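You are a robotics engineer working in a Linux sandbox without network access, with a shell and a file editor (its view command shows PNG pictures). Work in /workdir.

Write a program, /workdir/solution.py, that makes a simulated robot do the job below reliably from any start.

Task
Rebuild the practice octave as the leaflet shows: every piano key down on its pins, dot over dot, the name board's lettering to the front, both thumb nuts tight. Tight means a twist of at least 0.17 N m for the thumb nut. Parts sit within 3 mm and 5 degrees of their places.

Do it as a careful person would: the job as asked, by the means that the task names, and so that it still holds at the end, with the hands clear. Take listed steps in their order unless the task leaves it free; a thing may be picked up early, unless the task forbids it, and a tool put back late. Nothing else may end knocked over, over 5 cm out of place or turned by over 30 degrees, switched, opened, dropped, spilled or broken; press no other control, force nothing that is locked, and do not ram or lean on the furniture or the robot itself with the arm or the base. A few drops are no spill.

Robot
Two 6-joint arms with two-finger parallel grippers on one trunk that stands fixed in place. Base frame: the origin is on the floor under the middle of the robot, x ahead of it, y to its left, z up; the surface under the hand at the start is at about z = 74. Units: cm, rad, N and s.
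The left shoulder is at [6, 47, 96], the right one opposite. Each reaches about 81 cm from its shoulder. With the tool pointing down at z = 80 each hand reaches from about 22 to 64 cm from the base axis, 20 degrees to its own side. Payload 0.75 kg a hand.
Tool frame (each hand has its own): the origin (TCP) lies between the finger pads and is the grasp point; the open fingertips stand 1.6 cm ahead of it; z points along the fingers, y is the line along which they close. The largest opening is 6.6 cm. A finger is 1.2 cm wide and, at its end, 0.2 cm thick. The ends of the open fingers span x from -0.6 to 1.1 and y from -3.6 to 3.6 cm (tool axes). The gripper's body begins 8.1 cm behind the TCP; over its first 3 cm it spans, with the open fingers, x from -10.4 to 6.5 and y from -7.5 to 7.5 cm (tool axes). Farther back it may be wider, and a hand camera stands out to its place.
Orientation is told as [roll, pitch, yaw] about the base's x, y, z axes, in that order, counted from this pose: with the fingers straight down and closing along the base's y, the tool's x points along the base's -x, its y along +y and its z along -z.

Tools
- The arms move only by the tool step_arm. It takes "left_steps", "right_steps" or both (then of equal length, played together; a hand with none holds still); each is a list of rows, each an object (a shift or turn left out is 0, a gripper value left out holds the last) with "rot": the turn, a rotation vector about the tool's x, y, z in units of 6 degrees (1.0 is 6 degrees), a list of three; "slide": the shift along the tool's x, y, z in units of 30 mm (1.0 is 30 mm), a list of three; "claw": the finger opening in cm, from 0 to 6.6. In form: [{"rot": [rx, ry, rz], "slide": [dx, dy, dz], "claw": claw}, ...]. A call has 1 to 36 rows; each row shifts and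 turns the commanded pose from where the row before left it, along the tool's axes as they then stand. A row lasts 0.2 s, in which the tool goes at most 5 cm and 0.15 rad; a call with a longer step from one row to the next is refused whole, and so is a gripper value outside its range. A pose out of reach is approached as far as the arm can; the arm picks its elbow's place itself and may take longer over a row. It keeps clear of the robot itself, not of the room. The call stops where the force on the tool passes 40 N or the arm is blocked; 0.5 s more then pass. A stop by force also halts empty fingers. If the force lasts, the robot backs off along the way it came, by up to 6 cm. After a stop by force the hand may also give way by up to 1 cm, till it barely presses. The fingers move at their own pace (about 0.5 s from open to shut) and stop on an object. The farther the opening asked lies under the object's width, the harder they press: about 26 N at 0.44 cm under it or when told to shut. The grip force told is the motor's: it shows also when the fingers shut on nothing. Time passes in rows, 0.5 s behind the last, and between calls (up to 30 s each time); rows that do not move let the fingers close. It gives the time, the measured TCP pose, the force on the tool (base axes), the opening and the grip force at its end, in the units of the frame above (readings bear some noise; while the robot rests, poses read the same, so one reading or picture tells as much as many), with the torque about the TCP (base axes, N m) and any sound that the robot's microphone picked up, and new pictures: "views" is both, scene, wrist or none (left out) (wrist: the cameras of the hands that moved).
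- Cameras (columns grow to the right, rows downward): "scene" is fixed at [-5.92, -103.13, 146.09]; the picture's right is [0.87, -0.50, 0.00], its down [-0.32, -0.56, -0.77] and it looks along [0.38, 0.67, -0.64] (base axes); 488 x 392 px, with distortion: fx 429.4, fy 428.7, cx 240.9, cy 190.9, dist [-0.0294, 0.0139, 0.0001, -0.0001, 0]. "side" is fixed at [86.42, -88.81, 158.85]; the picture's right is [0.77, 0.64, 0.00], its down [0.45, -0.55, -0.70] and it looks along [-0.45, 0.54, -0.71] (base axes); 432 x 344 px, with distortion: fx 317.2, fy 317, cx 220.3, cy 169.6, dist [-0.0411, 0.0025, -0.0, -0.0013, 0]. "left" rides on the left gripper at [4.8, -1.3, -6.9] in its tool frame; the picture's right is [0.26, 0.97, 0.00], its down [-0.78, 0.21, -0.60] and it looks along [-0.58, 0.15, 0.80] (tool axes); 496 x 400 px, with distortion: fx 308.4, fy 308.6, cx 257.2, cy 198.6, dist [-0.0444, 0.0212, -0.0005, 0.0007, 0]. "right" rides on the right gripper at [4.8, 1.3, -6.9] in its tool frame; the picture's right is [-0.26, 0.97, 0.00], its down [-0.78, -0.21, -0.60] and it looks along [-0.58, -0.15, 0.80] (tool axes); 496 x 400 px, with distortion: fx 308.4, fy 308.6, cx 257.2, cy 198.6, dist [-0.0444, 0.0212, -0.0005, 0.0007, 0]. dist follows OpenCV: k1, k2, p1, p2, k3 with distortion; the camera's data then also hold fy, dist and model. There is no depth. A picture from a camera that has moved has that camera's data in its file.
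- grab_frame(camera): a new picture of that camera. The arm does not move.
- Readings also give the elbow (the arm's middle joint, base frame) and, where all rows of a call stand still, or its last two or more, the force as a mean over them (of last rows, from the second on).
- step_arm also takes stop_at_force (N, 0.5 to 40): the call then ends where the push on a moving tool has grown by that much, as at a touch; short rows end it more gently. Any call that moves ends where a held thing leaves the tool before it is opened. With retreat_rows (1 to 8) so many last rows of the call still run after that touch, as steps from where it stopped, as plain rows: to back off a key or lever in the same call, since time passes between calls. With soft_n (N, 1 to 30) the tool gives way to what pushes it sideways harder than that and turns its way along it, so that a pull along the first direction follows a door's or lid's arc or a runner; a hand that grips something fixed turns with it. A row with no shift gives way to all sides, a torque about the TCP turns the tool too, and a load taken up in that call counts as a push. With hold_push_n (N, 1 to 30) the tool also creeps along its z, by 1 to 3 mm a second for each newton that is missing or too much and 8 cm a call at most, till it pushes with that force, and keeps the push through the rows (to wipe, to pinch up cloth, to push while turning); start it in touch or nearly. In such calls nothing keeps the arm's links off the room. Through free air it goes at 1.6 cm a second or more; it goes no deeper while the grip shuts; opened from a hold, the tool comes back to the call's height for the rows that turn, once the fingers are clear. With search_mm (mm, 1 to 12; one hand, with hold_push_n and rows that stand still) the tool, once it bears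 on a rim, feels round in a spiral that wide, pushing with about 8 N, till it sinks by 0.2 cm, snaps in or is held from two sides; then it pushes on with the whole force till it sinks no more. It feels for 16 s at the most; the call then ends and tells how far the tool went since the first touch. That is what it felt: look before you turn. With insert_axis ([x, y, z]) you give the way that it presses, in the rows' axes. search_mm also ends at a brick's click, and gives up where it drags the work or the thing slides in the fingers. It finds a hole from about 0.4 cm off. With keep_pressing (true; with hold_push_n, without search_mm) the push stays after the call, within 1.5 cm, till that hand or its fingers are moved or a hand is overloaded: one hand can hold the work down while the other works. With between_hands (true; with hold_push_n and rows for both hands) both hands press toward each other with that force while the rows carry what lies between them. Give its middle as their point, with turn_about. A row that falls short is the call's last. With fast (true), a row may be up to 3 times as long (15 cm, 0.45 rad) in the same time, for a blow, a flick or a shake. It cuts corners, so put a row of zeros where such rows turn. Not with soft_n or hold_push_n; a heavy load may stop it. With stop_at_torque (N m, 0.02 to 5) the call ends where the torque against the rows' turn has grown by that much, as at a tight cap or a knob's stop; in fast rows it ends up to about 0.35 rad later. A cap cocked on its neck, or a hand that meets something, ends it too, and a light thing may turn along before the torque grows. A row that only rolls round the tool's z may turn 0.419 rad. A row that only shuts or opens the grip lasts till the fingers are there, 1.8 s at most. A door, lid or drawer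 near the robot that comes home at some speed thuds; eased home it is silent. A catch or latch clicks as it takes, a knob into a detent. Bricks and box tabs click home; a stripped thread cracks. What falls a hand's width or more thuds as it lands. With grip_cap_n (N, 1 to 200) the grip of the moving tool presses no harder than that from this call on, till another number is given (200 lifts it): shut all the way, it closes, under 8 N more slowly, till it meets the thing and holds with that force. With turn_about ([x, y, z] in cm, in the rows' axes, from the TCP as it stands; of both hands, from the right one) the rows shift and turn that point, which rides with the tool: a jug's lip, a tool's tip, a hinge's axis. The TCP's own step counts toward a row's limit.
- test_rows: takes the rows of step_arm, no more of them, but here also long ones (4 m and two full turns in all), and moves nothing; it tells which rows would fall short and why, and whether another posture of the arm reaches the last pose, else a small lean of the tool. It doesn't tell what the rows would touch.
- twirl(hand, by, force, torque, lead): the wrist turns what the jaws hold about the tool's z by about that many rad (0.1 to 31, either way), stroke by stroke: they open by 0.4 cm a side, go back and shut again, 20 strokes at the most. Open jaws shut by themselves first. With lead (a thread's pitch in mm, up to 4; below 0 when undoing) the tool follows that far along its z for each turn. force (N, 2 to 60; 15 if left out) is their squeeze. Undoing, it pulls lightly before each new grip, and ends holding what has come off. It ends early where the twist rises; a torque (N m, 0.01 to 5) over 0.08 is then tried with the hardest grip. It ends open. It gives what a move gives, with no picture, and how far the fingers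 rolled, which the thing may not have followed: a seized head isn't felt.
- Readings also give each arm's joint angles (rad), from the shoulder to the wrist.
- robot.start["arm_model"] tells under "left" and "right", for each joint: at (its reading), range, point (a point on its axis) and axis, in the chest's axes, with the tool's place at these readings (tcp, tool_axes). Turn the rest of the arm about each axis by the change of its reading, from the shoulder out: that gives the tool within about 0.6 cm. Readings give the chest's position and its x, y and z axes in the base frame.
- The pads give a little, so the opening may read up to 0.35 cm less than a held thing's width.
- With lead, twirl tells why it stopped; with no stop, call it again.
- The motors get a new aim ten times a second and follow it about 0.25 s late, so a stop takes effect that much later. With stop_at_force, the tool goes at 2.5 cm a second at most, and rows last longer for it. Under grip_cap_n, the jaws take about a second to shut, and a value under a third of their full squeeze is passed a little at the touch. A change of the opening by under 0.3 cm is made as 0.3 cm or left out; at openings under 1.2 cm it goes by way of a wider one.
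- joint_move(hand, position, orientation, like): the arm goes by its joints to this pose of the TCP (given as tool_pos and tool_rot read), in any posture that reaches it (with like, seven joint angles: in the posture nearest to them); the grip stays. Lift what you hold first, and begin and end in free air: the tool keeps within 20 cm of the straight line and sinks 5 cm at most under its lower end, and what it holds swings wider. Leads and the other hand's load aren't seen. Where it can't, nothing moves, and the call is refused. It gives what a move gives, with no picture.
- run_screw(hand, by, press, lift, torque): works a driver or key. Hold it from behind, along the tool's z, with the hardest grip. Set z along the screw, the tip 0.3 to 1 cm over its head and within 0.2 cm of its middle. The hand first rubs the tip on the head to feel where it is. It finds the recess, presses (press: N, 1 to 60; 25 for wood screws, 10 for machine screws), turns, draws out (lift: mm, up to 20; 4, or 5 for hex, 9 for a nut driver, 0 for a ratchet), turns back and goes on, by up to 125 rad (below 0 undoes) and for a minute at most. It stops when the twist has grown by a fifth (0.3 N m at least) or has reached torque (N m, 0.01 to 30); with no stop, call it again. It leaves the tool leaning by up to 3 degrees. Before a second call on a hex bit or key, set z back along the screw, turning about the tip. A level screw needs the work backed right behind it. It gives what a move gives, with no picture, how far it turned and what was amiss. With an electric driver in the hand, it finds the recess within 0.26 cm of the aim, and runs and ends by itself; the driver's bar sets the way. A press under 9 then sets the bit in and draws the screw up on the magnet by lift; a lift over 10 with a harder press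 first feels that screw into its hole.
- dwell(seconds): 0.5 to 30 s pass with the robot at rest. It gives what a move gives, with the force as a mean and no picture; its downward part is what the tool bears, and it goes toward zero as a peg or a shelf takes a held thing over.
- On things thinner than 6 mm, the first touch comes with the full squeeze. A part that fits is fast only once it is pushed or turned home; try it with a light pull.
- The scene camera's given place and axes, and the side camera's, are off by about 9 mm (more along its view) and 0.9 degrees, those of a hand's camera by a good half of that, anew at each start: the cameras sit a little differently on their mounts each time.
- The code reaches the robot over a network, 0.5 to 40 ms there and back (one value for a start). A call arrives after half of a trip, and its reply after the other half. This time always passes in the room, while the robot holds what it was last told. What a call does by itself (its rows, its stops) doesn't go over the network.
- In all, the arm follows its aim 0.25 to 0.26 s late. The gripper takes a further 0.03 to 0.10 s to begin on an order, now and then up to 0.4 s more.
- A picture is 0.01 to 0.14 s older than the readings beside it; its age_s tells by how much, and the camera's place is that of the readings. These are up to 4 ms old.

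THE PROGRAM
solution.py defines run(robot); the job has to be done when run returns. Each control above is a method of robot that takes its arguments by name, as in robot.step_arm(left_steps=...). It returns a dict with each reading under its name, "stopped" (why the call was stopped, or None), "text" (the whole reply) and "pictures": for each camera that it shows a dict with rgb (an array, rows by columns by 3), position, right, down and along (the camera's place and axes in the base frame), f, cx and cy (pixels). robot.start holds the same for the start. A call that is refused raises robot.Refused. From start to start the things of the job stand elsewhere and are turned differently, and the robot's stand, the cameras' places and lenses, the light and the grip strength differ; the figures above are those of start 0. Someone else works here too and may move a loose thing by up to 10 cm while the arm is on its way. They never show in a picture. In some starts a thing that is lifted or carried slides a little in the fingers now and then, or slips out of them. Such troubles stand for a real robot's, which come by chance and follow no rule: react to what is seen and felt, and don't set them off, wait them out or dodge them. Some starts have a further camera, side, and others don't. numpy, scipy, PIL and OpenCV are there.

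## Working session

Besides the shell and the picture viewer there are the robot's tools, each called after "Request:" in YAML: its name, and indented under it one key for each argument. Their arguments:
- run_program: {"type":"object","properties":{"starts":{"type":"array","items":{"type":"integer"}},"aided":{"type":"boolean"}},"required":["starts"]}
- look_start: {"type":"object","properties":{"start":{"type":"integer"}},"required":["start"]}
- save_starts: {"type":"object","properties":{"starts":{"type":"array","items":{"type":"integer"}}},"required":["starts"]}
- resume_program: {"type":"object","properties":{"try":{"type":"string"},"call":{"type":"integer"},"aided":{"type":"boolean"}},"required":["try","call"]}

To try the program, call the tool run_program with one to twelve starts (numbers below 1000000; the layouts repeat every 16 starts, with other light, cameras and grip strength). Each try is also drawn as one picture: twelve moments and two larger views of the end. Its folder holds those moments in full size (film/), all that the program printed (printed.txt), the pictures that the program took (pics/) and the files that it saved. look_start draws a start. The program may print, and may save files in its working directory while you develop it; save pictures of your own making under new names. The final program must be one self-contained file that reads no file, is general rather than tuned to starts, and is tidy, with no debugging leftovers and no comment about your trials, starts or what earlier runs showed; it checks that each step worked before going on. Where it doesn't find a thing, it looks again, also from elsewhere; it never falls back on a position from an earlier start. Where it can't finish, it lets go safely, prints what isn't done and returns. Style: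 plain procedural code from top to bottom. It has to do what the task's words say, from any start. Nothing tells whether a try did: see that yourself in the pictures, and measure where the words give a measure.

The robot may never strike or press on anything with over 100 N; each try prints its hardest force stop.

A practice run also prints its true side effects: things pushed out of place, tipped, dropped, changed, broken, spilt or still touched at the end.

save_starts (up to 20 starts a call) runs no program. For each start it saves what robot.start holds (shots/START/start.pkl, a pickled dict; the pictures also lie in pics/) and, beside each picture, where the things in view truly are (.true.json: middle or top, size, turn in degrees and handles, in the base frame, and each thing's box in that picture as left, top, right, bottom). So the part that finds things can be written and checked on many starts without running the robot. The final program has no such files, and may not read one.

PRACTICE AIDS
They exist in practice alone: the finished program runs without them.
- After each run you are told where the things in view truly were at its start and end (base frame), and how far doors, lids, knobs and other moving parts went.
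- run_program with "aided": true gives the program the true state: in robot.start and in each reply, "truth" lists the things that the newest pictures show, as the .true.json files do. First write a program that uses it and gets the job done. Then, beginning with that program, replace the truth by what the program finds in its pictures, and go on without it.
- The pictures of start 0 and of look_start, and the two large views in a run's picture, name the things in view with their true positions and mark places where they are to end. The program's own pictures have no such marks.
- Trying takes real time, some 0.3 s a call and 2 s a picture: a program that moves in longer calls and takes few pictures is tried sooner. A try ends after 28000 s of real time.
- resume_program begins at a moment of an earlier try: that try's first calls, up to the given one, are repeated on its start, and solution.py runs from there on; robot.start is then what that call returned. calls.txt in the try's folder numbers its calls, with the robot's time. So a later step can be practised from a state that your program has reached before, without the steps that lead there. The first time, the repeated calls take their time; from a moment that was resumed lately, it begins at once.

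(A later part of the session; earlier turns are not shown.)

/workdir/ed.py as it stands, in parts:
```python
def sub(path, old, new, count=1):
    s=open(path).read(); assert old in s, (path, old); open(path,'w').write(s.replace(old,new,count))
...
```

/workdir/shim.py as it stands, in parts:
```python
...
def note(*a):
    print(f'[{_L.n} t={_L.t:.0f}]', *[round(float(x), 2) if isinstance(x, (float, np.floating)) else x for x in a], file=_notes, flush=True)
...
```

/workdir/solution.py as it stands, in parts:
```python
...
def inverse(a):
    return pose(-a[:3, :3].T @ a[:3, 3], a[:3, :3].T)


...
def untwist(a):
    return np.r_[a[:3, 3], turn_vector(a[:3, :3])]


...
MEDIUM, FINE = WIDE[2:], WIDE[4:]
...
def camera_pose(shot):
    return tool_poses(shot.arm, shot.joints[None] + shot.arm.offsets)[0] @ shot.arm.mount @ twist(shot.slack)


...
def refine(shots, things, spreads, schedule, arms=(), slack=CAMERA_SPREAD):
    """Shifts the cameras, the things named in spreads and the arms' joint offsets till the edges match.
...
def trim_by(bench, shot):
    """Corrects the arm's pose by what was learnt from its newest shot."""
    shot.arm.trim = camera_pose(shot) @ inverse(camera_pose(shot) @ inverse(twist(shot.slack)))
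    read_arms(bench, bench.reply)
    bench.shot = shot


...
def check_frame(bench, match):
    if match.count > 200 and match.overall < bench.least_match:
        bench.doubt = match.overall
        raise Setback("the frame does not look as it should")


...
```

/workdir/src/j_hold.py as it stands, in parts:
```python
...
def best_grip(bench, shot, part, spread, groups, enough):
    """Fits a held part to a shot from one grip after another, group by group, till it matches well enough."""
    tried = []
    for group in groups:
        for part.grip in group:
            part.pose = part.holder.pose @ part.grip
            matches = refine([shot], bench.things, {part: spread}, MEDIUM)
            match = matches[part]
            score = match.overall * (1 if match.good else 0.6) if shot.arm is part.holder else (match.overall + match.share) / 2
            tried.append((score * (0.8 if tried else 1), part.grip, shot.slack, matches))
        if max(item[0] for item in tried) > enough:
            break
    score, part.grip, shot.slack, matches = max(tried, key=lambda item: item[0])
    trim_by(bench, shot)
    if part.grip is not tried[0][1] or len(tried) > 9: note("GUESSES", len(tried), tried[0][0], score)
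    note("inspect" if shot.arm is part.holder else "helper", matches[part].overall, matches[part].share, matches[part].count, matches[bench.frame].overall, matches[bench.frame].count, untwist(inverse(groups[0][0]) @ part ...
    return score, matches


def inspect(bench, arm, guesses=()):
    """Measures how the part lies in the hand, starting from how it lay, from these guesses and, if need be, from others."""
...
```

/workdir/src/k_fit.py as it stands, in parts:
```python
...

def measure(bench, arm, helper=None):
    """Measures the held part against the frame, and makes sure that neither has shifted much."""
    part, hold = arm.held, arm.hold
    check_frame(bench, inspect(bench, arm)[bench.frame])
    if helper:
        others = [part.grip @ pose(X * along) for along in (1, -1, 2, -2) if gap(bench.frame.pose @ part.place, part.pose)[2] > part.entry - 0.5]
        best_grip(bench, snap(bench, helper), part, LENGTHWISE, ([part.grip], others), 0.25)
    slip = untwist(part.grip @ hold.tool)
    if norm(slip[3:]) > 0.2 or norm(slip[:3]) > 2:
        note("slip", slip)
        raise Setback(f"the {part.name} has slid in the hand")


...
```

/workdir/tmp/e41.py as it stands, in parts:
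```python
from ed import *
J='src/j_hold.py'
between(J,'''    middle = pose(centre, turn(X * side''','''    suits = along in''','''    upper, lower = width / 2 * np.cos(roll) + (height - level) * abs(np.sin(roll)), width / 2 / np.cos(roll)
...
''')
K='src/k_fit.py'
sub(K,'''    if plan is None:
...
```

```bash
cd /workdir; cat src/e_fit.py; sed -n 1,80p src/h_room.py | head -0; grep -n "def look\|def trim_by\|def snap\|def camera_pose" -A14 src/*.py | cut -d- -f2- | head -90
```

```text
# ---------------------------------------------------------------- fitting cameras and things to pictures

WIDE = ((40, 18), (28, 12), (18, 7), (10, 4), (6, 2), (4, 1))  # pixels: how far to seek edges, and how sure they are
MEDIUM, FINE = WIDE[2:], WIDE[4:]
OFFSET_SPREAD = np.array([0.025, 0.012, 0.012, 0.05, 0.02, 0.03])
CAMERA_SPREAD = np.array([0.15, 0.15, 0.15, 0.004, 0.004, 0.004])


def lying(a, shift, yaw):
    """The spread of the pose a where it can only slide and turn on a level top."""
    upward = np.arange(3) == np.abs(a[2, :3]).argmax()
    return np.r_[np.where(upward, 1e-3, shift), np.where(upward, yaw, 1e-4)]


def take_shot(bench, arm):
    """The picture of this hand's camera in the last reply."""
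    other = other_arm(bench, arm)
    return Record(picture=bench.reply["pictures"][arm.side], arm=arm, joints=arm.joints, opening=arm.opening,
                  fingers=finger_mask(arm.opening), other=(other.opening, other.pose), slack=np.zeros(6))


def camera_pose(shot):
    return tool_poses(shot.arm, shot.joints[None] + shot.arm.offsets)[0] @ shot.arm.mount @ twist(shot.slack)


def masks_in(shot):
    """The fingers of both hands, as shapes and poses in the camera's frame."""
    opening, a = shot.other
    return [(shot.fingers, inverse(shot.arm.mount)), (finger_mask(round(opening, 1)), inverse(camera_pose(shot)) @ a)]


def camera_jacobian(shot):
    """The camera's twist per unit of each joint's offset."""
    poses = tool_poses(shot.arm, shot.joints + shot.arm.offsets + 1e-4 * np.eye(7, 6, -1)) @ shot.arm.mount
    return np.array([untwist(inverse(poses[0]) @ a) for a in poses[1:]]).T / 1e-4


def in_view(form, a):
    corners = apply(a, list(itertools.product(*zip(form.low, form.high))))
    walls = np.array([[1, 0, 0.9], [-1, 0, 0.9], [0, 1, 0.72], [0, -1, 0.72]])
    return (corners @ walls.T > 0).any(0).all()


def bodies_in(shot, things):
    """Those of the things that may show in a shot, and their shapes and poses in the camera's frame."""
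    view = inverse(camera_pose(shot))
    placed = {thing: inverse(shot.arm.mount) @ thing.grip if thing.holder is shot.arm else view @ thing.pose
              for thing in things if thing.pose is not None}
    shown = [thing for thing, a in placed.items() if in_view(thing.form, a)]
    return shown, [(thing.form, placed[thing]) for thing in shown]


def refine(shots, things, spreads, schedule, arms=(), slack=CAMERA_SPREAD):
    """Shifts the cameras, the things named in spreads and the arms' joint offsets till the edges match.

    With no slack the cameras stay as they are, and the other things count only for what they hide.

    Gives for each thing the number of its clear edge points, and the share of them that were found,
    lengthwise or crosswise, whichever is less. Fitted parts go and count with the frame.
    """
    cameras = [] if slack is None else shots
    unknowns = [*arms, *cameras, *spreads]
    columns = {unknown: np.arange(6) + 6 * n for n, unknown in enumerate(unknowns)}
    firmness = np.concatenate([OFFSET_SPREAD] * len(arms) + [slack] * len(cameras) + list(spreads.values())) ** -2.0
    strayed = np.concatenate([arm.offsets for arm in arms] + [shot.slack for shot in cameras] + [np.zeros(6)] * len(spreads))
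    leaders = {thing: thing.base if thing.base in things and thing not in spreads else thing for thing in things}
    for reach, blur in schedule:
        terms = []
        for shot in shots:
            shown, bodies = bodies_in(shot, things)
            sought = [n for n, thing in enumerate(shown) if cameras or thing in spreads]
            if not sought:
                continue
            seen = find_edges(shot.picture, bodies, sought, reach, camera_pose(shot)[2, :3], masks=masks_in(shot))
            focal = shot.picture["f"]
            standing = np.array([thing.holder is not shot.arm for thing in shown])[seen.body, None]
            blocks = {shot: -edge_jacobian(seen.points, seen.across, focal, np.eye(4)) * standing} if cameras else {}
            if shot.arm in arms:
                blocks[shot.arm] = blocks[shot] @ camera_jacobian(shot)
            for n, thing in enumerate(shown):
                if thing in spreads:
                    moved = np.array([leaders[other] is thing for other in shown])[seen.body, None]
                    blocks[thing] = edge_jacobian(seen.points, seen.across, focal, bodies[n][1]) * moved
            terms.append((seen, shown, bodies, np.hstack(list(blocks.values())), np.concatenate([columns[k] for k in blocks])))
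        step = np.zeros(len(firmness))
        for spread in np.geomspace(blur, blur / 2, 5):
            normal, pull = np.diag(firmness), -firmness * (strayed + step)
            for seen, shown, bodies, jacobian, where in terms:
                miss, seen.found = assign(seen, jacobian @ step[where], spread)
                weighted = jacobian.T * seen.found / (4 * spread ** 2 + 1)
                normal[np.ix_(where, where)] += weighted @ jacobian
                pull[where] += weighted @ miss
            step += np.linalg.solve(normal, pull)
        strayed += step
        for arm in arms:
            arm.offsets = strayed[columns[arm]]
        for shot in cameras:
            shot.slack = strayed[columns[shot]]
        for thing in spreads:
            thing.pose = thing.pose @ twist(step[columns[thing]])
            if thing.holder:
                thing.grip = thing.grip @ twist(step[columns[thing]])
        for thing, leader in leaders.items():
            if leader is not thing:
                thing.pose = leader.pose @ thing.place
    matches = {thing: Record(found=np.zeros(3), sought=np.zeros(3)) for thing in things}
    for seen, shown, bodies, jacobian, where in terms:
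        for n, thing in enumerate(shown):
            own = np.array([thing in (other, leaders[other]) for other in shown])[seen.body] & seen.clear & seen.inside
            ways = edge_jacobian(seen.points[own], seen.across[own], 1, bodies[n][1])[:, :3] ** 2
            ways /= ways.sum(1, keepdims=True)
            matches[thing].found += seen.found[own] @ ways
            matches[thing].sought += ways.sum(0)
    for match in matches.values():
        match.share, match.count = (match.found / (match.sought + 1))[:2].min(), match.sought.sum()
        match.overall = match.found.sum() / (match.count + 8)
        match.good = match.overall > 0.18 and ((match.found + 1) / (match.sought + 3))[:2].min() > 0.2
    return matches


def mount_in(shot):
    """Where the hand's camera sits on the tool, from the fingers' edges in one of its pictures."""
    picture, fingers = shot.picture, shape(finger_solids(shot.opening))
    axes = Rotation.from_matrix(np.array([picture["right"], picture["down"], picture["along"]]).T).as_matrix()
    told = mount = inverse(tool_poses(shot.arm, shot.joints[None])[0]) @ pose(picture["position"], axes)
    firmness = np.diag(0.5 / np.repeat([0.4, 0.01], 3) ** 2)
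    for reach, blur in ((45, 20), *WIDE[1:]):
        seen = find_edges(picture, [(fingers, inverse(mount))], [0], reach, axes[2], 4.0)
        useful = seen.outline & seen.inside & (apply(mount, seen.points)[:, 2] > -3.6)
        jacobian = -edge_jacobian(seen.points, seen.across, picture["f"], np.eye(4))
        strayed, step = untwist(inverse(told) @ mount), np.zeros(6)
        for spread in np.geomspace(blur, blur / 2, 8):
            miss, found = assign(seen, jacobian @ step, spread)
            weighted = jacobian.T * found * useful / (4 * max(spread, 0.7) ** 2)
            step += np.linalg.solve(weighted @ jacobian + firmness, weighted @ miss - firmness @ (strayed + step))
        mount = mount @ twist(step)
    return untwist(mount)
src/e_fit.py:24:def camera_pose(shot):
25-    return tool_poses(shot.arm, shot.joints[None] + shot.arm.offsets)[0] @ shot.arm.mount @ twist(shot.slack)
26-
27-
28-def masks_in(shot):
29-    """The fingers of both hands, as shapes and poses in the camera's frame."""
30-    opening, a = shot.other
31-    return [(shot.fingers, inverse(shot.arm.mount)), (finger_mask(round(opening, 1)), inverse(camera_pose(shot)) @ a)]
32-
33-
34-def camera_jacobian(shot):
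35-    """The camera's twist per unit of each joint's offset."""
36-    poses = tool_poses(shot.arm, shot.joints + shot.arm.offsets + 1e-4 * np.eye(7, 6, -1)) @ shot.arm.mount
37-    return np.array([untwist(inverse(poses[0]) @ a) for a in poses[1:]]).T / 1e-4
38-
-
src/h_room.py:130:def snap(bench, arm):
131-    play(bench, arm, [{}], views="wrist")
132-    return take_shot(bench, arm)
133-
134-
src/h_room.py:135:def trim_by(bench, shot):
136-    """Corrects the arm's pose by what was learnt from its newest shot."""
137-    shot.arm.trim = camera_pose(shot) @ inverse(camera_pose(shot) @ inverse(twist(shot.slack)))
138-    read_arms(bench, bench.reply)
139-    bench.shot = shot
140-
141-
src/h_room.py:142:def look(bench, arm, spreads, slack=CAMERA_SPREAD):
143-    """Takes a picture and fits the camera and the things named in spreads to it."""
144-    shot = snap(bench, arm)
145-    matches = refine([shot], bench.things, spreads, MEDIUM, slack=slack)
146-    trim_by(bench, shot)
147-    return matches
148-
149-
150-def behind_shelf(point, eye):
151-    """Whether the shelf's edge hides a point before it, or nearly, from an eye above the shelf."""
152-    return eye[0] < SHELF_EDGE < point[0] and np.interp(SHELF_EDGE, (eye[0], point[0]), (eye[2], point[2] - 2)) < SHELF
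153-
154-
155-def viewpoint(bench, arm, point, yaw, distance=22.0, slant=0.35):
156-    """A tool pose within reach from which the camera sees the point: as near as may be to this heading and slant."""
```

```bash
cd /workdir; cat > tmp/e42.py <<'EOF'
from ed import *
sub('src/j_hold.py', """            tried.append((score * (0.8 if tried else 1), part.grip, shot.slack, matches))
""", """            unproven = match.share < 0.15 and abs(untwist(inverse(groups[0][0]) @ part.grip)[0]) > 0.5
            tried.append((score * (1 if not tried else 0.4 if unproven else 0.8), part.grip, shot.slack, matches))
""")
sub('src/k_fit.py', '''def measure(bench, arm, helper=None):
    """Measures the held part against the frame, and makes sure that neither has shifted much."""
    part, hold = arm.held, arm.hold
    check_frame(bench, inspect(bench, arm)[bench.frame])
''', '''def realign(bench, match):
    """Where the newest shot matches the frame badly, fits it anew from a little aside, since like edges lie close together there."""
    shot = bench.shot
    tried = [(match.overall + 0.05, shot.slack, match)]
    for way in (X, -X, Y, -Y) if match.overall < 0.35 else ():
        shot.slack = np.r_[0.35 * way @ camera_pose(shot)[:3, :3], 0, 0, 0]
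        match = refine([shot], bench.things, {}, MEDIUM)[bench.frame]
        tried.append((match.overall, shot.slack, match))
    score, shot.slack, match = max(tried, key=lambda item: item[0])
    if len(tried) > 1: note("REALIGN", [item[0] for item in tried], shot.slack)
    trim_by(bench, shot)
    return match


def measure(bench, arm, helper=None):
    """Measures the held part against the frame, and makes sure that neither has shifted much."""
    part, hold = arm.held, arm.hold
    check_frame(bench, realign(bench, inspect(bench, arm)[bench.frame]))
''')
EOF
python - < tmp/e42.py; ./build.sh main.py; python chk.py solution.py | grep -v _L; cat mk.sh; cat final.py; cat shim.py | head -80
```

```text
unused ['_os', '_refine']
# mk.sh "LAYOUT SEED events" ... : mock runs, two at a time
cd /workdir; for j in "$@"; do echo "$j"; done | xargs -P2 -I{} -d'\n' bash -c 'read l s e <<< "{}"; OMP_NUM_THREADS=1 timeout 1500 python mock.py $l $s "${e:-dict()}" $FILE > tmp/m$s.txt 2>&1'
for j in "$@"; do read l s e <<< "$j"; echo "== $l $s: $(grep -v '^[0-9]*$' tmp/m$s.txt | uniq | tail -n ${N:-8} | cut -c1-${W:-130})"; done
# final.py : writes the clean, self-contained program (src/*.py without the logging lines) to the given path
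import glob, re, sys
lines = ''.join(open(f).read() for f in sorted(glob.glob('/workdir/src/*.py'))).split('\n')
open(sys.argv[1], 'w').write('\n'.join(l for l in lines if not re.search(r'\b(note|checkpoint)\(', l)))


import pickle as _pickle, traceback as _tb, time as _time, os as _os, sys as _sys
_sys.path.insert(0, '/workdir')
from rec import Record
np.set_printoptions(precision=3, suppress=True, linewidth=200)
_notes = open('notes.txt', 'w'); _L = None
def note(*a):
    print(f'[{_L.n} t={_L.t:.0f}]', *[round(float(x), 2) if isinstance(x, (float, np.floating)) else x for x in a], file=_notes, flush=True)
class _Log:
    def __init__(s, robot):
        s.r = robot; s.start = robot.start; s.Refused = robot.Refused; s.log = []; s.tag = ''; s.bench = None; s.n = 0; s.t = 0; s.looks = []; s.out = open('log.pk', 'wb')
        _pickle.dump(robot.start, s.out)
    def __getattr__(s, name):
        f = getattr(s.r, name)
        def g(**k):
            t = _time.time(); r = f(**k); s.t = r.get('time_s', s.t); s.n += 1
            _pickle.dump(dict(n=s.n, name=name, args=k, r={**r, 'pictures': {}}, tag=s.tag, real=(t, _time.time())), s.out); s.out.flush()
            extra = [l for l in r['text'].split('\n') if not l.startswith(('left_', 'right_', 'chest', 'time_s', 'left joints', 'right joints', 'truth', 'stops so far'))]
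            if extra: note('   !', *extra)
            return r
        return g
def _thing(t): return dict(pose=t.pose, grip=getattr(t, 'grip', None), held=t.holder.side if t.holder else None, fitted=t.base is not None, place=t.place)
def _keep(bench, shot, before, spreads):
    d = dict(vars(shot)); d['arm'] = {k: v for k, v in vars(shot.arm).items() if k != 'held'}; d.pop('fingers')
    p = dict(d['picture']); p['rgb'] = cv2.imencode('.jpg', p['rgb'], [cv2.IMWRITE_JPEG_QUALITY, 97, cv2.IMWRITE_JPEG_SAMPLING_FACTOR, cv2.IMWRITE_JPEG_SAMPLING_FACTOR_444])[1]; d['picture'] = p
    with open('looks.pk', 'ab') as f:
        _pickle.dump(dict(n=shot.n, shot=d, before=before, spreads={bench.things.index(t): v for t, v in spreads.items() if t in bench.things},
                          things=[_thing(t) for t in bench.things], truth=bench.reply.get('truth')), f)
_refine, _snap, _pending = refine, snap, []
def _flush(bench):
    for shot, before in _pending: _keep(bench, shot, before, {})
    _pending.clear()
def snap(bench, arm):
    shot = _snap(bench, arm); shot.n = _L.n
    _pending.append((shot, [(t.pose, getattr(t, 'grip', None)) for t in bench.things]))
    return shot
_play = play
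def play(bench, *a, **k):
    _flush(bench); _L.bench = bench
    return _play(bench, *a, **k)
def checkpoint(bench):
    state = dict(n=_L.n, things=[dict(fitted=t.base is not None, **{k: v for k, v in vars(t).items() if k not in ('form', 'holder', 'base', 'holds', 'solids') and k not in KINDS['nut']}) for t in bench.things],
                 arms=[{k: v for k, v in vars(a).items() if k not in ('held',)} for a in bench.arms], held=[bench.things.index(a.held) if a.held else None for a in bench.arms],
                 backdrop=bench.backdrop.astype(np.float16), worktop=getattr(bench, 'worktop', None), home=getattr(bench, 'home', None), upset=bench.upset)
    _pickle.dump(state, open(f'state_{_L.n}.pkl', 'wb')); note('checkpoint', __import__('resource').getrusage(0).ru_maxrss // 1024, 'MB')
if RESUME:
    def set_up(robot):
        state = _pickle.load(open(RESUME, 'rb')); _L.n = state['n']
        bench = Record(robot=robot, arms=[Record(**a, held=None) for a in state['arms']], parts=make_parts(), frame=make_part("frame", "fixed", frame_solids()),
                       platform=make_platform(), backdrop=state['backdrop'].astype(float), worktop=state.get('worktop', np.ones(state['backdrop'].shape, np.uint8)), doubt=None, least_match=0.15, upset=state.get('upset', False))
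        bench.things = [bench.frame, bench.platform, *bench.parts]
        for t, d in zip(bench.things, state['things']):
            d.pop('place'); t.base = bench.frame if d.pop('fitted') else None
            vars(t).update(d); t.done = d.get('done', t.base is not None)
        bench.home = state.get('home', bench.frame.pose)
        for a, n in zip(bench.arms, state['held']):
            if n is not None: a.held = bench.things[n]; a.held.holder = a
        read_arms(bench, robot.start)
        return bench
    survey = complete_survey = lambda bench: True
    _near = bring_frame_near
    bring_frame_near = lambda bench: any(p.base for p in bench.parts) or _near(bench)
_run = run
def run(robot):
    global _L
    _L = _Log(robot)
    try: _run(_L)
    except Exception: _tb.print_exc(); note(_tb.format_exc())
    if _pending: _flush(_L.bench)
    note('cpu', _time.process_time())
```

```bash
cd /workdir; time bash mk.sh "1 101" "2 102" "4 103 dict(fitted=13)" "5 104 dict(fitted=13)"
```

```text
== 1 101: Setback: there is no free way for the hand.
   <mock 457> cheek block fell [ 0.104 -1.01   0.342  0.33   0.813 -0.058] up [-0. -1.  0.]
Setback: the grip missed the cheek block.
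Setback: the hands cannot get at the cheek block.
Not done: cheek block, cheek block, front strip, name board, rail, thumb nut, thumb nut.
mock: placed 13 nuts [None, None] calls 485 real 143
== 2 102:    <mock 588> hit frame 3.83 -0.21
   <mock 590> hit frame 3.43 -0.23
   <mock 591> hit frame 2.47 -0.23
The octave is rebuilt and both thumb nuts are tight.
mock: placed 20 nuts [np.float64(0.0), np.float64(0.0)] calls 787 real 184
== 4 103: Setback: the hands cannot get at the frame.
   <mock 158> hit frame 3.8 -0.23
   <mock 160> hit frame 3.55 -0.21
   <mock 161> hit frame 2.47 -0.23
The octave is rebuilt and both thumb nuts are tight.
mock: placed 20 nuts [np.float64(0.0), np.float64(0.0)] calls 385 real 102
== 5 104: Setback: the hands cannot get at the frame.
   <mock 161> hit frame 3.7 -0.24
   <mock 163> hit frame 3.63 -0.21
   <mock 164> hit frame 2.37 -0.24
Setback: the hands cannot get at the place of the thumb nut.
Not done: thumb nut, thumb nut.
mock: placed 18 nuts [None, None] calls 197 real 66
real	4m13.123s
user	7m56.116s
sys	0m6.887s
```

```bash
cd /workdir; cat tmp/m101.txt | grep -v '^[0-9]*$' | uniq | tail -20; W=170 ./nt.sh 900 101 380 490 | grep -v "checkpoint" | tail -70; cat nt.sh
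```

```text
Setback: there is no free way for the hand.
   <mock 457> cheek block fell [ 0.104 -1.01   0.342  0.33   0.813 -0.058] up [-0. -1.  0.]
Setback: the grip missed the cheek block.
Setback: the hands cannot get at the cheek block.
Not done: cheek block, cheek block, front strip, name board, rail, thumb nut, thumb nut.
mock: placed 13 nuts [None, None] calls 485 real 143
[387] hover [-0.003 0.005 3.304 0.001 -0.001 -0.001] 0.0
[388] down [-0.003 0.007 2.305 0. -0. -0.] [0. 0. 0.]
[389] down [-0.005 0.003 1.256 0. 0. -0.001] [0. 0. 0.]
[390] inspect 0.78 0.8 119.0 0.87 867.0 [-0.005 0.003 0.011 0.002 0.001 0.] [0.025 -0.01 -0. -0. -0. -0.]
[390] threaded [-0.009 0.012 1.264 0.002 0.001 -0.] [0. 0. 0.]
[394] checked 0.71 0.69 93.0 [-0.043 0.108 0.03 0.031 0.002 -0.002] [0.055 0.006] [24.303 -16.36 74. 0. -0. 0.002] [-0. -0.009 -0.004 -0. 0. 0.]
[394] == black key right 0.0 0 0 False
[396] sight black key right 0.68 0.69 146.0 [0.005 -0.018 -0. -0. 0. -0.002] [0.006 0.012 0.003 0. 0. 0.001]
[398] sight black key right 0.71 0.72 194.0 [0.002 0.004 -0. -0. 0. 0.001] [0.012 0.007 -0.003 -0. 0. 0.]
[400] gripped 1.15 [0.01 0.033 0.014 0. -0. 0.001]
[402] inspect 0.76 0.77 175.0 0.85 197.0 [-0.001 0.004 0.004 -0. -0. 0.] [0.012 0.008 0.001 0. 0.001 -0.001]
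[404] inspect 0.77 0.79 127.0 0.87 924.0 [-0.001 0.002 0.002 -0. 0. 0.] [0.016 -0.008 -0.005 -0. 0. -0.]
[406] inspect 0.77 0.79 124.0 0.88 888.0 [0.003 0.002 -0.007 -0. -0.001 0.] [0.01 -0.001 0.002 0. 0. -0.]
[406] hover [0.006 -0.004 3.296 0. -0.001 0.] 0.0
[407] down [0.005 -0.008 2.297 -0. -0. -0.] [0. 0. 0.]
[408] down [0.006 -0.002 1.246 -0. -0.001 0.] [0. 0. 0.]
[409] inspect 0.75 0.78 117.0 0.88 834.0 [-0.005 0.005 0.01 0.001 0.001 0.] [0.005 0.002 -0.003 0. 0. -0.]
[409] threaded [-0.001 -0.002 1.262 0.001 0. 0.001] [0. 0. 0.]
[413] checked 0.71 0.7 83.0 [-0.013 0.023 0.004 -0.002 0. 0.004] [0.005 0.004] [24.316 -16.35 74. 0. -0. 0.002] [0.012 0.011 0.009 0. 0. -0.]
[413] == black key right 0.0 0 0 False
[415] sight black key right 0.79 0.82 146.0 [-0.012 -0.064 -0. 0. 0. -0.] [-0.009 0.041 -0.054 0.002 0.004 0.003]
[417] sight black key right 0.73 0.73 195.0 [-0.004 0.045 -0. 0. -0. 0.001] [0.006 0.005 -0.011 -0. 0. 0.]
[419] gripped 1.15 [0.002 -0.001 0.002 -0. 0.001 -0.]
[421] inspect 0.78 0.8 176.0 0.0 0.0 [-0.002 -0.007 0.007 -0. -0. 0.] [0. 0. 0. 0. 0. 0.]
[423] inspect 0.79 0.81 128.0 0.85 835.0 [-0.003 -0.003 0.006 -0. 0.001 -0.] [0.026 0.016 0.005 0. 0. -0.001]
[425] inspect 0.79 0.82 125.0 0.86 794.0 [0.005 -0.004 -0.011 -0. -0.001 0.] [0.031 0.003 0.008 -0. -0. -0.]
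[425] hover [0.008 0.001 3.288 -0. -0.001 0.] 0.0
[426] down [0.009 0.006 2.3 -0.001 -0. -0.] [0. 0. 0.]
[427] down [0.008 0.006 1.249 -0. -0.001 0.] [0. 0. 0.]
[428] inspect 0.78 0.81 118.0 0.87 716.0 [-0.003 -0.001 0.006 0.001 0. 0.] [0.024 0.01 0.006 0. -0. -0.]
[428] threaded [0.001 0.001 1.259 0.001 0. 0.001] [0. 0. 0.]
[432] checked 0.76 0.71 93.0 [-0.013 0.019 0.009 -0.004 0. 0.004] [0.015 0.004] [24.313 -16.359 74. 0. -0. 0.002] [-0.003 0.01 0.007 0. 0. 0.]
[435] sight name board left 0.83 0.62 148.0 [0.038 -0.016 0. 0. 0. -0.002] [-0. -0.012 0.032 0. -0. -0.]
[437] sight name board left 0.69 0.57 188.0 [-0.019 0.01 0. 0. -0. -0.001] [-0.001 0.001 -0.003 0. 0. 0.]
[439] gripped 0.93 [-0. 0.015 0.004 0. 0. 0.001]
[441] inspect 0.73 0.0 194.0 0.0 0.0 [0. -0.013 -0.013 -0.001 -0.001 -0.] [0.001 0.002 -0.003 0. -0. -0.]
[444] inspect 0.73 0.0 194.0 0.86 170.0 [0. -0.007 -0.008 -0.001 -0.001 -0.] [-0.002 0.003 0.011 0. -0. -0.]
[447] set down [-0.006 -0.003 0.004 0. -0. -0.001] 0.0
[449] == cheek block left 9.32 0.3 -0.8 True
[449] SETBACK there is no free way for the hand
[450] == cheek block left 9.46 -0.3 0.8 True
[450] SETBACK there is no free way for the hand
[450] == cheek block left 9.72 0.3 -0.8 True
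[450] SETBACK there is no free way for the hand
[450] == cheek block left 9.86 -0.3 0.8 True
[450] SETBACK there is no free way for the hand
[450] == cheek block left 10.12 0.3 -0.8 True
[450] SETBACK there is no free way for the hand
[450] == cheek block left 10.26 -0.3 0.8 True
[450] SETBACK there is no free way for the hand
[450] == cheek block left 10.43 -0.2 0.8 True
[452] sight cheek block left 0.85 0.82 130.0 [-0.004 -0.032 -0. 0. -0. -0.001] [-0.011 0.04 0.023 -0. -0.001 0.001]
[454] sight cheek block left 0.86 0.81 142.0 [0.009 0.02 -0. 0. -0. -0.] [0.002 0.026 0. 0. -0.001 0.001]
[456] gripped 4.23 [0.003 -0.005 -0.004 -0. -0. -0.]
[457] SETBACK the grip missed the cheek block
[468] sought cheek block True 0.89 [65.527 5.305 75.178 -1.084 1.386 -1.386]
[468] draw near cheek block left [-7.902 -1.249 0.] [-8.529] -0.59
[470] sight front strip left 0.84 0.57 139.0 [0.006 -0.036 0. 0. 0. 0.] [-0. -0.014 0.02 0. -0. -0.]
[472] sight front strip left 0.81 0.5 180.0 [0.023 -0.15 0. -0. 0. -0.001] [-0. -0.057 0.083 0. -0.001 -0.001]
[474] gripped 1.01 [0.001 -0.005 -0.005 0. -0. -0.001]
[476] inspect 0.79 0.42 169.0 0.0 0.0 [-0.002 -0.024 0.031 0.007 0.004 0.001] [0. 0. 0. 0. 0. 0.]
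[478] inspect 0.8 0.41 169.0 0.82 125.0 [-0.002 -0.01 0.025 0.005 0.003 0.001] [0.021 0.013 -0.013 -0. -0.001 -0.001]
[481] set down [-0.017 -0.012 0.005 -0. 0. 0.] 0.0
[483] draw near cheek block left [-10.676 2.649 0.] [-8.529] -0.59
[483] SETBACK the hands cannot get at the cheek block
[484] draw near cheek block left [-10.676 2.649 0.] [-8.529] -0.59
[484] SETBACK the hands cannot get at the cheek block
[484] draw near cheek block left [-10.676 2.649 0.] [-8.529] -0.59
[484] SETBACK the hands cannot get at the cheek block
[485] cpu 138.65
# nt.sh RUN START from to [grep pattern]
awk -v a=$3 -v b=$4 '{n=substr($1,2)+0; if (n>=a && n<=b) print}' runs/$(printf %03d $1)_start$2/notes.txt | grep -v "! stops so far[^(]*$" | grep -E "${5:-.}" | sed 's/array(//g; s/  */ /g; s/\[ /[/g; s/ \]/]/g; s/ t=[0-9]*//' | cut -c1-${W:-170}
```

```bash
cd /workdir; cat src/h_room.py; cat mock.py | head -120
```

```text
# ---------------------------------------------------------------- room for the hands

LEAFLET_LEAN = 0.25


def lattice(first, second, counts):
    """Points that fill the solid between two rectangles, each given as (xs, ys, z)."""
    u, v, w = (share.ravel() for share in np.meshgrid(*(np.linspace(0, 1, count) for count in counts)))
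    ends = [np.c_[xs[0] + u * (xs[1] - xs[0]), ys[0] + v * (ys[1] - ys[0]), np.full(len(u), z)] for xs, ys, z in (first, second)]
    return ends[0] + w[:, None] * (ends[1] - ends[0])


def block(xs, ys, zs, counts):
    return lattice((xs, ys, zs[0]), (xs, ys, zs[1]), counts)


FINGER_POINTS = np.vstack([lattice(((-0.2, 0.8), (0, 0.16), 1.63), ((-1.35, 1.43), (0.32, 1.6), -1.55), (5, 2, 8)),
                           lattice(((-1.5, 1.5), (0.36, 1.8), -2.0), ((-2.5, 2.1), (0.6, 3.0), -4.4), (5, 3, 4)),
                           block((-3.2, 3.25), (0.55, 3.1), (-5.2, -7.5), (5, 2, 2))])
BODY_POINTS = np.vstack([block((-2.5, 2.5), (-7.5, 7.5), (-8, -11), (3, 9, 2)), block((-10.4, -4), (-2.2, 2.2), (-8, -12), (4, 3, 2)),
                         block((3, 6.5), (-2.6, 2.6), (-6, -9), (3, 3, 2)), block((-3, 3), (-3, 3), (-13, -22), (2, 2, 4))])
HAND_BALLS = np.array([(0, 0, -0.5, 2.5), (0, 3.5, -5, 3.5), (0, -3.5, -5, 3.5), (0, 5, -9.5, 3.2), (0, -5, -9.5, 3.2),
                       (-7.5, 0, -10, 3.6), (4, 0, -7.5, 3.2), (0, 0, -11, 4.5), (0, 0, -16, 4.5)])


def hand_points(opening):
    finger = FINGER_POINTS + Y * opening / 2
    return np.vstack([finger, finger * [1, -1, 1], BODY_POINTS])


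def clearance(bench, points, ignored=()):
    """About how far the points are from the nearest thing; below zero inside one."""
    least = 3.0
    for thing in bench.things:
        if thing.pose is not None and thing not in ignored:
            own = apply(inverse(thing.pose), points)
            own = own[((own > thing.form.low - least) & (own < thing.form.high + least)).all(1)]
            if len(own):
                corners = thing.form.corners
                close = ((corners.max(1) > own.min(0) - least) & (corners.min(1) < own.max(0) + least)).all(1)
                planes = thing.form.planes[close]
                least = (planes[..., :3] @ own.T + planes[..., 3:]).max(1).min(initial=least)
    upright = points - LEAFLET_LEAN * (points[:, 2:] - TABLE) * X
    return min(least, bench.backdrop[cells_at(upright)].min() - 0.5)


def map_table(bench, shots):
    """Notes which map cells are table, and how far each is from the large things behind the parts, such as the leaflet."""
    table = make_maps(shots, [(TABLE, "table")], bench.things)[0] > 0.45
    bench.worktop = cv2.morphologyEx(table.astype(np.uint8), cv2.MORPH_CLOSE, np.ones((15, 15)))
    large = cv2.morphologyEx((~table & (MAP_XS > 57)[:, None]).astype(np.uint8), cv2.MORPH_OPEN, np.ones((35, 35)))
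    bench.backdrop = cv2.distanceTransform(1 - large, cv2.DIST_L2, 5) * CELL


def arm_balls(arm, a):
    """Middles and radii of balls that together hold the arm when its tool has the pose a."""
    q = joints_for(arm, a)[0]
    elbow = arm.shoulder + UPPER_ARM * turn(Z * q[0]) @ turn(Y * (q[1] + ELBOW_LEAN)) @ Z
    forearm = np.linspace(elbow, apply(a, -Z * HAND), 7)
    return np.vstack([apply(a, HAND_BALLS[:, :3]), forearm]), np.r_[HAND_BALLS[:, 3], [4.5] * 7]


def arm_gap(bench, arm, a):
    """How near the arm comes to the other one when its tool has the pose a."""
    other = other_arm(bench, arm)
    fixed, radii = arm_balls(other, other.pose)
    return (np.linalg.norm(arm_balls(arm, a)[0][:, None] - fixed, axis=2) - radii - radii[:, None]).min()


def room_at(bench, arm, poses, opening):
    """The room that the hand and what it holds have in each of these poses."""
    points = hand_points(opening)
    if arm.held:
        points = np.vstack([points, apply(arm.held.grip, part_points(arm.held))])
    return np.array([min(arm_gap(bench, arm, a) - 1.5, clearance(bench, apply(a, points), [arm.held])) for a in poses])


def drawn_in(arm, a, spare=0.4):
    """The pose, moved toward the shoulder as far as the reach requires."""
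    wrist = wrists(arm, a[None])[0]
    level = np.sqrt(max((REACH - spare) ** 2 - wrist[2] ** 2, 1))
    return shifted(a, -wrist * [1, 1, 0] * max(1 - level / norm(wrist[:2]), 0))


def ways_to(arm, target):
    """Lists of stations from where the hand is to the target, the low and short ones first."""
    hub = arm.shoulder + [28, -arm.sign * 18, 0]
    for aside in (0 * X, 3 * X, -3 * X, 3 * Y, -3 * Y):
        start = drawn_in(arm, shifted(arm.pose, aside), 0.1)
        for height, by_hub in ((0, False), (84, False), (87, False), (90, False), (94, False), (92, True), (100, True)):
            ends = [drawn_in(arm, shifted(a, Z * max(height - a[2, 3], 0))) for a in (start, target)]
            middle = route(arm, ends)
            middle = pose((*hub[:2], height), middle[len(middle) // 2][:3, :3])
            stations = ((start, aside.any()), (ends[0], height > start[2, 3]), (middle, by_hub), (ends[1], height > target[2, 3]))
            yield [a for a, needed in stations if needed] + [target]


def travel(bench, arm, target, claw=None):
    """Takes the hand to a pose above the work, on the lowest way that leaves it room, and a load more room."""
    arm.trim = np.eye(4)
    read_arms(bench, bench.reply)
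    ends, best = np.array([arm.pose, target]), (-np.inf, -np.inf, None)
    opening = arm.opening if claw is None else max(claw, arm.opening)
    at_ends = room_at(bench, arm, ends, opening)
    for number, stations in enumerate(ways_to(arm, target)):
        if best[1] >= 0 or (number == 7 and best[0] >= 0):
            break
        path = route(arm, [arm.pose, *stations], 0.5)
        if spare_reach(arm, path).min() > -0.6:
            room, away = room_at(bench, arm, path, opening), np.linalg.norm(path[:, None, :2, 3] - ends[:, :2, 3], axis=2)
            wanted = np.minimum((at_ends - 0.1 * np.abs(at_ends) - 0.1 + 0.25 * away).min(1), 2.5 if arm.held else 1.2)
            lack = min((room - np.minimum(wanted, 0.3)).min(), 0)
            best = max(best, (lack, (room - wanted).min(), stations), key=lambda item: item[:2])
    if best[0] < 0:
        raise Setback("there is no free way for the hand")
    if not move(bench, arm, *best[2], claw=claw):
        raise Setback("the hand met something on its way")


def make_way(bench, arm):
    """Parks the other arm at its own side."""
    other = other_arm(bench, arm)
    rest = hand_pose((30, other.sign * 52, 99), -other.sign * 0.2)
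    if norm(other.pose[:3, 3] - rest[:3, 3]) > 12:
        travel(bench, other, rest)


def snap(bench, arm):
    play(bench, arm, [{}], views="wrist")
    return take_shot(bench, arm)


def trim_by(bench, shot):
    """Corrects the arm's pose by what was learnt from its newest shot."""
    shot.arm.trim = camera_pose(shot) @ inverse(camera_pose(shot) @ inverse(twist(shot.slack)))
    read_arms(bench, bench.reply)
    bench.shot = shot


def look(bench, arm, spreads, slack=CAMERA_SPREAD):
    """Takes a picture and fits the camera and the things named in spreads to it."""
    shot = snap(bench, arm)
    matches = refine([shot], bench.things, spreads, MEDIUM, slack=slack)
    trim_by(bench, shot)
    return matches


def behind_shelf(point, eye):
    """Whether the shelf's edge hides a point before it, or nearly, from an eye above the shelf."""
    return eye[0] < SHELF_EDGE < point[0] and np.interp(SHELF_EDGE, (eye[0], point[0]), (eye[2], point[2] - 2)) < SHELF


def viewpoint(bench, arm, point, yaw, distance=22.0, slant=0.35):
    """A tool pose within reach from which the camera sees the point: as near as may be to this heading and slant."""
    sight = arm.mount[:3, :3] @ np.array([0, -0.17, 1]) / np.hypot(0.17, 1)
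    choices = []
    for turned, tilt, farther in itertools.product((0, 0.4, -0.4, 0.8, -0.8, 1.3, -1.3), (0, 0.2, 0.4, 0.6), (0, 5, 10, 16)):
        a = hand_pose((0, 0, 0), yaw + turned, 0.45 - slant - tilt)
        a[:3, 3] = point - a[:3, :3] @ (arm.mount[:3, 3] + sight * (distance + farther))
        choices.append((abs(turned) + 2 * tilt + farther / 12 + 1.5 * behind_shelf(point, apply(a, arm.mount[:3, 3])), a))
    for cost, a in sorted(choices, key=lambda choice: choice[0]):
        if spare_reach(arm, a)[0] > 0.5 and a[2, 3] > 82 and room_at(bench, arm, [a], 6.6)[0] > 2:
            return a
    return None


def view(bench, arm, point, yaw, **wishes):
    """A list with one shot of the point, or with none where it cannot be seen."""
    a = viewpoint(bench, arm, point, yaw, **wishes)
    if a is None:
        return []
    make_way(bench, arm)
    travel(bench, arm, a, claw=None if arm.held else 6.6)
    return [snap(bench, arm)]


def heading(arm, point):
    return np.arctan2(point[1] - arm.shoulder[1], point[0] - arm.shoulder[0])


def nearest_arm(bench, point):
    return min(bench.arms, key=lambda arm: norm(point - arm.shoulder))
# mock.py LAYOUT SEED "events" [file] : my own rough stand-in for the robot (kinematic; only falls are simulated), to catch slips in the code. Output in runs/900_start<SEED>
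# events: dict(fitted=N parts already on the frame, drop={grasp no: calls later}, slide={grasp no: (calls later, along, pitch)}, put={part no: pose}, fall={part no: pose})
import sys, os, runpy, mujoco
from dev import *
from lg import calls
layout, seed = int(sys.argv[1]), int(sys.argv[2]); EV = eval(sys.argv[3]) if len(sys.argv) > 3 else {}
rng = np.random.default_rng(seed)
def render(bodies, pic, up):
    H, W = 400, 496; f = pic['f']
    u, v = (np.arange(W) - pic['cx']) / f, (np.arange(H) - pic['cy']) / pic['fy']
    depth = np.full((H, W), 999., np.float32); img = np.zeros((H, W, 3), np.float32) + (150, 160, 130)
    for form, a in bodies:
        C = apply(a, form.corners); P = form.planes @ inverse(a)
        for c, p, paint in zip(C, P, form.paint):
            if c[:, 2].max() < 0.1: continue
            if c[:, 2].min() < 0.1: i0, i1, j0, j1 = 0, H, 0, W
            else:
                o = c[:, :2] / c[:, 2:]; j0, j1 = np.searchsorted(u, (o[:, 0].min(), o[:, 0].max())); i0, i1 = np.searchsorted(v, (o[:, 1].min(), o[:, 1].max()))
            if i0 >= i1 or j0 >= j1: continue
            p = np.unique(p, axis=0).astype(np.float32)
            s = p[:, 0, None, None] * u[None, None, j0:j1].astype(np.float32) + p[:, 1, None, None] * v[None, i0:i1, None].astype(np.float32) + p[:, 2, None, None]
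            d = -p[:, 3, None, None] / np.where(np.abs(s) < 1e-9, 1e-9, s)
            e = np.where(s < 0, d, -np.inf); en = e.max(0)
            hit = (en > 0) & (en < np.where(s >= 0, d, np.inf).min(0)) & (en < depth[i0:i1, j0:j1])
            if not hit.any(): continue
            L = LOG_PAINTS[paint]; col = np.exp(L - (0.29 * (1 - np.clip(p[:, :3] @ up, 0, 1)) * (L.mean() - 3.3))[:, None]) - 15
            depth[i0:i1, j0:j1][hit] = en[hit]; img[i0:i1, j0:j1][hit] = col[e[:, hit].argmax(0)]
    return np.clip(cv2.GaussianBlur(img, (0, 0), 0.8) + rng.normal(0, 2, img.shape), 0, 255).astype(np.uint8)
def fall(part, others, velocity=np.zeros(6)):
    assets, k = [], [0]
    def geoms(t, a):
        out = ''
        for s in t.solids:
            if np.ptp(s.points[:, 2]) < 0.1: continue
            pts = s.points.copy()
            if t.kind != 'fixed': pts[:, 2] = np.where(np.abs(pts[:, 2] - SHADE) < 1e-6, 0, pts[:, 2])
            k[0] += 1; assets.append(f'<mesh name="m{k[0]}" vertex="{" ".join(map(str, (apply(a, pts) / 100).ravel()))}"/>'); out += f'<geom type="mesh" mesh="m{k[0]}" density="600" friction=".5 .003 .0001"/>'
        return out
    world = ''.join(geoms(t, t.pose) for t in others if norm(t.pose[:2, 3] - part.pose[:2, 3]) < 50 or t.kind == 'fixed')
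    q = Rotation.from_matrix(part.pose[:3, :3]).as_quat()[[3, 0, 1, 2]]
    body = f'<body pos="{" ".join(map(str, part.pose[:3, 3] / 100))}" quat="{" ".join(map(str, q))}"><freejoint/>{geoms(part, np.eye(4))}</body>'
    m = mujoco.MjModel.from_xml_string(f'<mujoco><option timestep=".0005"/><default><geom solref=".003 1"/></default><asset>{"".join(assets)}</asset><worldbody><geom type="plane" size="3 3 1" pos="0 0 .74" friction=".5 .003 .0001"/>{world}{body}</worldbody></mujoco>')
    d = mujoco.MjData(m); d.qvel[:] = velocity
    mujoco.mj_step(m, d, 4000)
    part.pose = pose(d.qpos[:3] * 100, Rotation.from_quat(d.qpos[3:][[1, 2, 3, 0]]).as_matrix())
def inside(t, pts):
    own = apply(inverse(t.pose), pts); P = t.form.planes
    return (P[..., :3] @ own.T + P[..., 3:]).max(1).min(0)
class Mock:
    class Refused(Exception): pass
    def __init__(s):
        s.start = calls(18, 33)[0]; s.t = 0; s.n = 0; s.grasps = 0; s.due = None
        home, poses = pickle.load(open('/workdir/tmp/layouts.pkl', 'rb'))[layout]
        s.parts = make_parts(); s.frame = make_part('frame', 'fixed', frame_solids()); s.frame.pose = shifted(home, EV.get('shift', (0, 0, 0))); s.platform = make_platform()
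        for n, (p, o) in enumerate(zip(s.parts, poses)):
            p.pose = o; p.h = None
            if p.kind == 'name': p.form = shape(p.solids + [box((x, x + .15), (.5, .515), (1.6, 2.3), 'brass') for x in np.arange(-4, 4, .45)])
            if n < EV.get('fitted', 0): p.pose, p.base = s.frame.pose @ p.place, s.frame
        s.things = [s.frame, s.platform, *s.parts]
        for n, a in EV.get('put', {}).items(): s.parts[n].pose = a
        s.scenery = [(shape([box((0, 90), (-95, 70), (70, 74), 'table'), box((80, 81), (-35, 5), (74, 104), 'white')]), np.eye(4))]
        s.arms = {}
        for side in ('left', 'right'):
            a = make_arm(s.start, side); r = s.start[side + '_tool_rot']; a.read = hand_pose(s.start[side + '_tool_pos'], r[2], r[1], r[0]); a.q = joints_for(a, a.read)[0]
            a.aim = tool_poses(a, a.q - sag(a.q[None]))[0]; a.off = rng.normal(0, 1, 6) * (.016, .005, .006, .04, .02, .03); a.opening = 6.6; a.force = np.zeros(3); a.moment = np.zeros(3); a.pic = s.start['pictures'][side]
            a.told = inverse(a.read) @ campose(a.pic); a.mount = a.told @ twist(rng.normal(0, 1, 6) * np.repeat([.25, .006], 3)); a.pose = tool_poses(a, a.q[None] + a.off)[0]; s.arms[side] = a
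        s.warned = set()
    def say(s, *a): print(f'   <mock {s.n}>', *a, flush=True)
    def truth(s): return [dict(name=p.name, pose=p.pose) for p in s.parts]
    def reply(s, stopped=None, shoot=()):
        r = {'stopped': stopped, 'text': stopped or 'time_s', 'time_s': s.t, 'pictures': {}, 'truth': s.truth()}
        for side, a in s.arms.items():
            read = tool_poses(a, a.q[None])[0]
            r.update({side + '_tool_pos': read[:3, 3].round(2), side + '_tool_rot': Rotation.from_matrix(read[:3, :3] @ DOWN).as_euler('xyz').round(3), side + '_grip_width': a.opening, side + '_contact_force': a.force, side + '_moment': a.moment})
            if side in shoot:
                told, cam = read @ a.told, a.pose @ a.mount; pic = dict(a.pic, position=told[:3, 3], right=told[:3, 0], down=told[:3, 1], along=told[:3, 2], dist=np.zeros(5))
                bodies = [(t.form, t.pose) for t in s.things if in_view(t.form, inverse(cam) @ t.pose)] + s.scenery + [(shape(finger_solids(b.opening)), b.pose) for b in s.arms.values()]
                pic['rgb'] = render([(f, inverse(cam) @ b) for f, b in bodies], pic, cam[2, :3]); r['pictures'][side] = pic
        return r
    def seat(s, p):
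        for q in s.parts:
            if q.kind == p.kind and (q.name == p.name):
                for yaw in (0, np.pi)[:1 + (p.kind in ('strip', 'rail', 'name'))]:
                    place = q.place @ flat_pose(0, 0, 0, yaw); e = gap(s.frame.pose @ place, p.pose)
                    if norm(e[:2]) < .3 and e[2] < p.entry - .4 and (p.kind == 'nut' and abs(p.pose[2, 2]) > .99 or norm(e[3:]) < .06): return place
    def release(s, a, velocity=np.zeros(6)):
        p, a.held = a.held, None
        if p is s.frame or any(b.held is p for b in s.arms.values()): return
        place = s.seat(p)
        if place is not None:
            p.base, p.at = s.frame, place; p.h = (THREAD_START if p.h is None else p.h) if p.kind == 'nut' else None
            p.pose = s.frame.pose @ shifted(place, Z * (p.h or 0))
        else:
            before = p.pose; p.base = p.h = None; fall(p, [t for t in s.things if t is not p], velocity); e = gap(before, p.pose)
            if norm(e[:3]) > .5 or norm(e[3:]) > .1: s.say(p.name, 'fell', e, 'up', p.pose[2, :3])
    def claw(s, a, w):
        if a.held and w > a.opening + .1: s.release(a)
        if a.held: return
        if w < a.opening:
            ys = np.arange(-a.opening / 2, a.opening / 2, .02); pts = apply(a.pose, np.array([(x, y, z) for x, z in ((.3, 1.45), (0, 1.45), (.6, 1.45), (.3, 1.0)) for y in ys]))
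            for t in [*s.parts, s.frame]:
                hit = (inside(t, pts) < 0).reshape(4, -1).any(0)
                if hit.any() and np.ptp(ys[hit]) > w:
                    grip = inverse(a.pose) @ t.pose
                    if t is not s.frame and not (t.kind == 'nut' and t.base):
                        normal = max((sg * grip[:3, k] for k in range(3) for sg in (1, -1)), key=lambda n: n[1])
                        if t.kind == 'nut' and abs(grip[1, 2]) < .7: normal = Y - grip[:3, 2] * grip[1, 2]; normal /= norm(normal)
                        grip = pose(Z * 1.3, turn(np.cross(normal, Y))) @ pose(-Z * 1.3 - Y * ys[hit].mean()) @ grip; t.pose = a.pose @ grip
                        hit = (inside(t, pts) < 0).reshape(4, -1).any(0)
                    a.held, a.grip, a.opening = t, grip, np.ptp(ys[hit]) - .07; s.grasps += t is not s.frame
                    if s.grasps in EV.get('drop', {}): s.due = (s.n + EV['drop'][s.grasps], a, None)
                    if s.grasps in EV.get('slide', {}): s.due = (s.n + EV['slide'][s.grasps][0], a, EV['slide'][s.grasps][1:])
                    return
        a.opening = w
    def step_arm(s, left_steps=(), right_steps=(), views=None, stop_at_torque=None):
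        s.n += 1; s.t += .7; side = 'left' if left_steps else 'right'; a = s.arms[side]; rows = left_steps or right_steps; stopped = None
        assert 0 < len(rows) <= 36
        for k, row in enumerate(rows):
            slide, rot = np.array(row.get('slide', (0, 0, 0))) * 3., np.array(row.get('rot', (0, 0, 0))) * np.radians(6)
            if norm(slide) > 5 or norm(rot) > .15 or not 0 <= row.get('claw', 1) <= 6.6: raise s.Refused('row too long')
```

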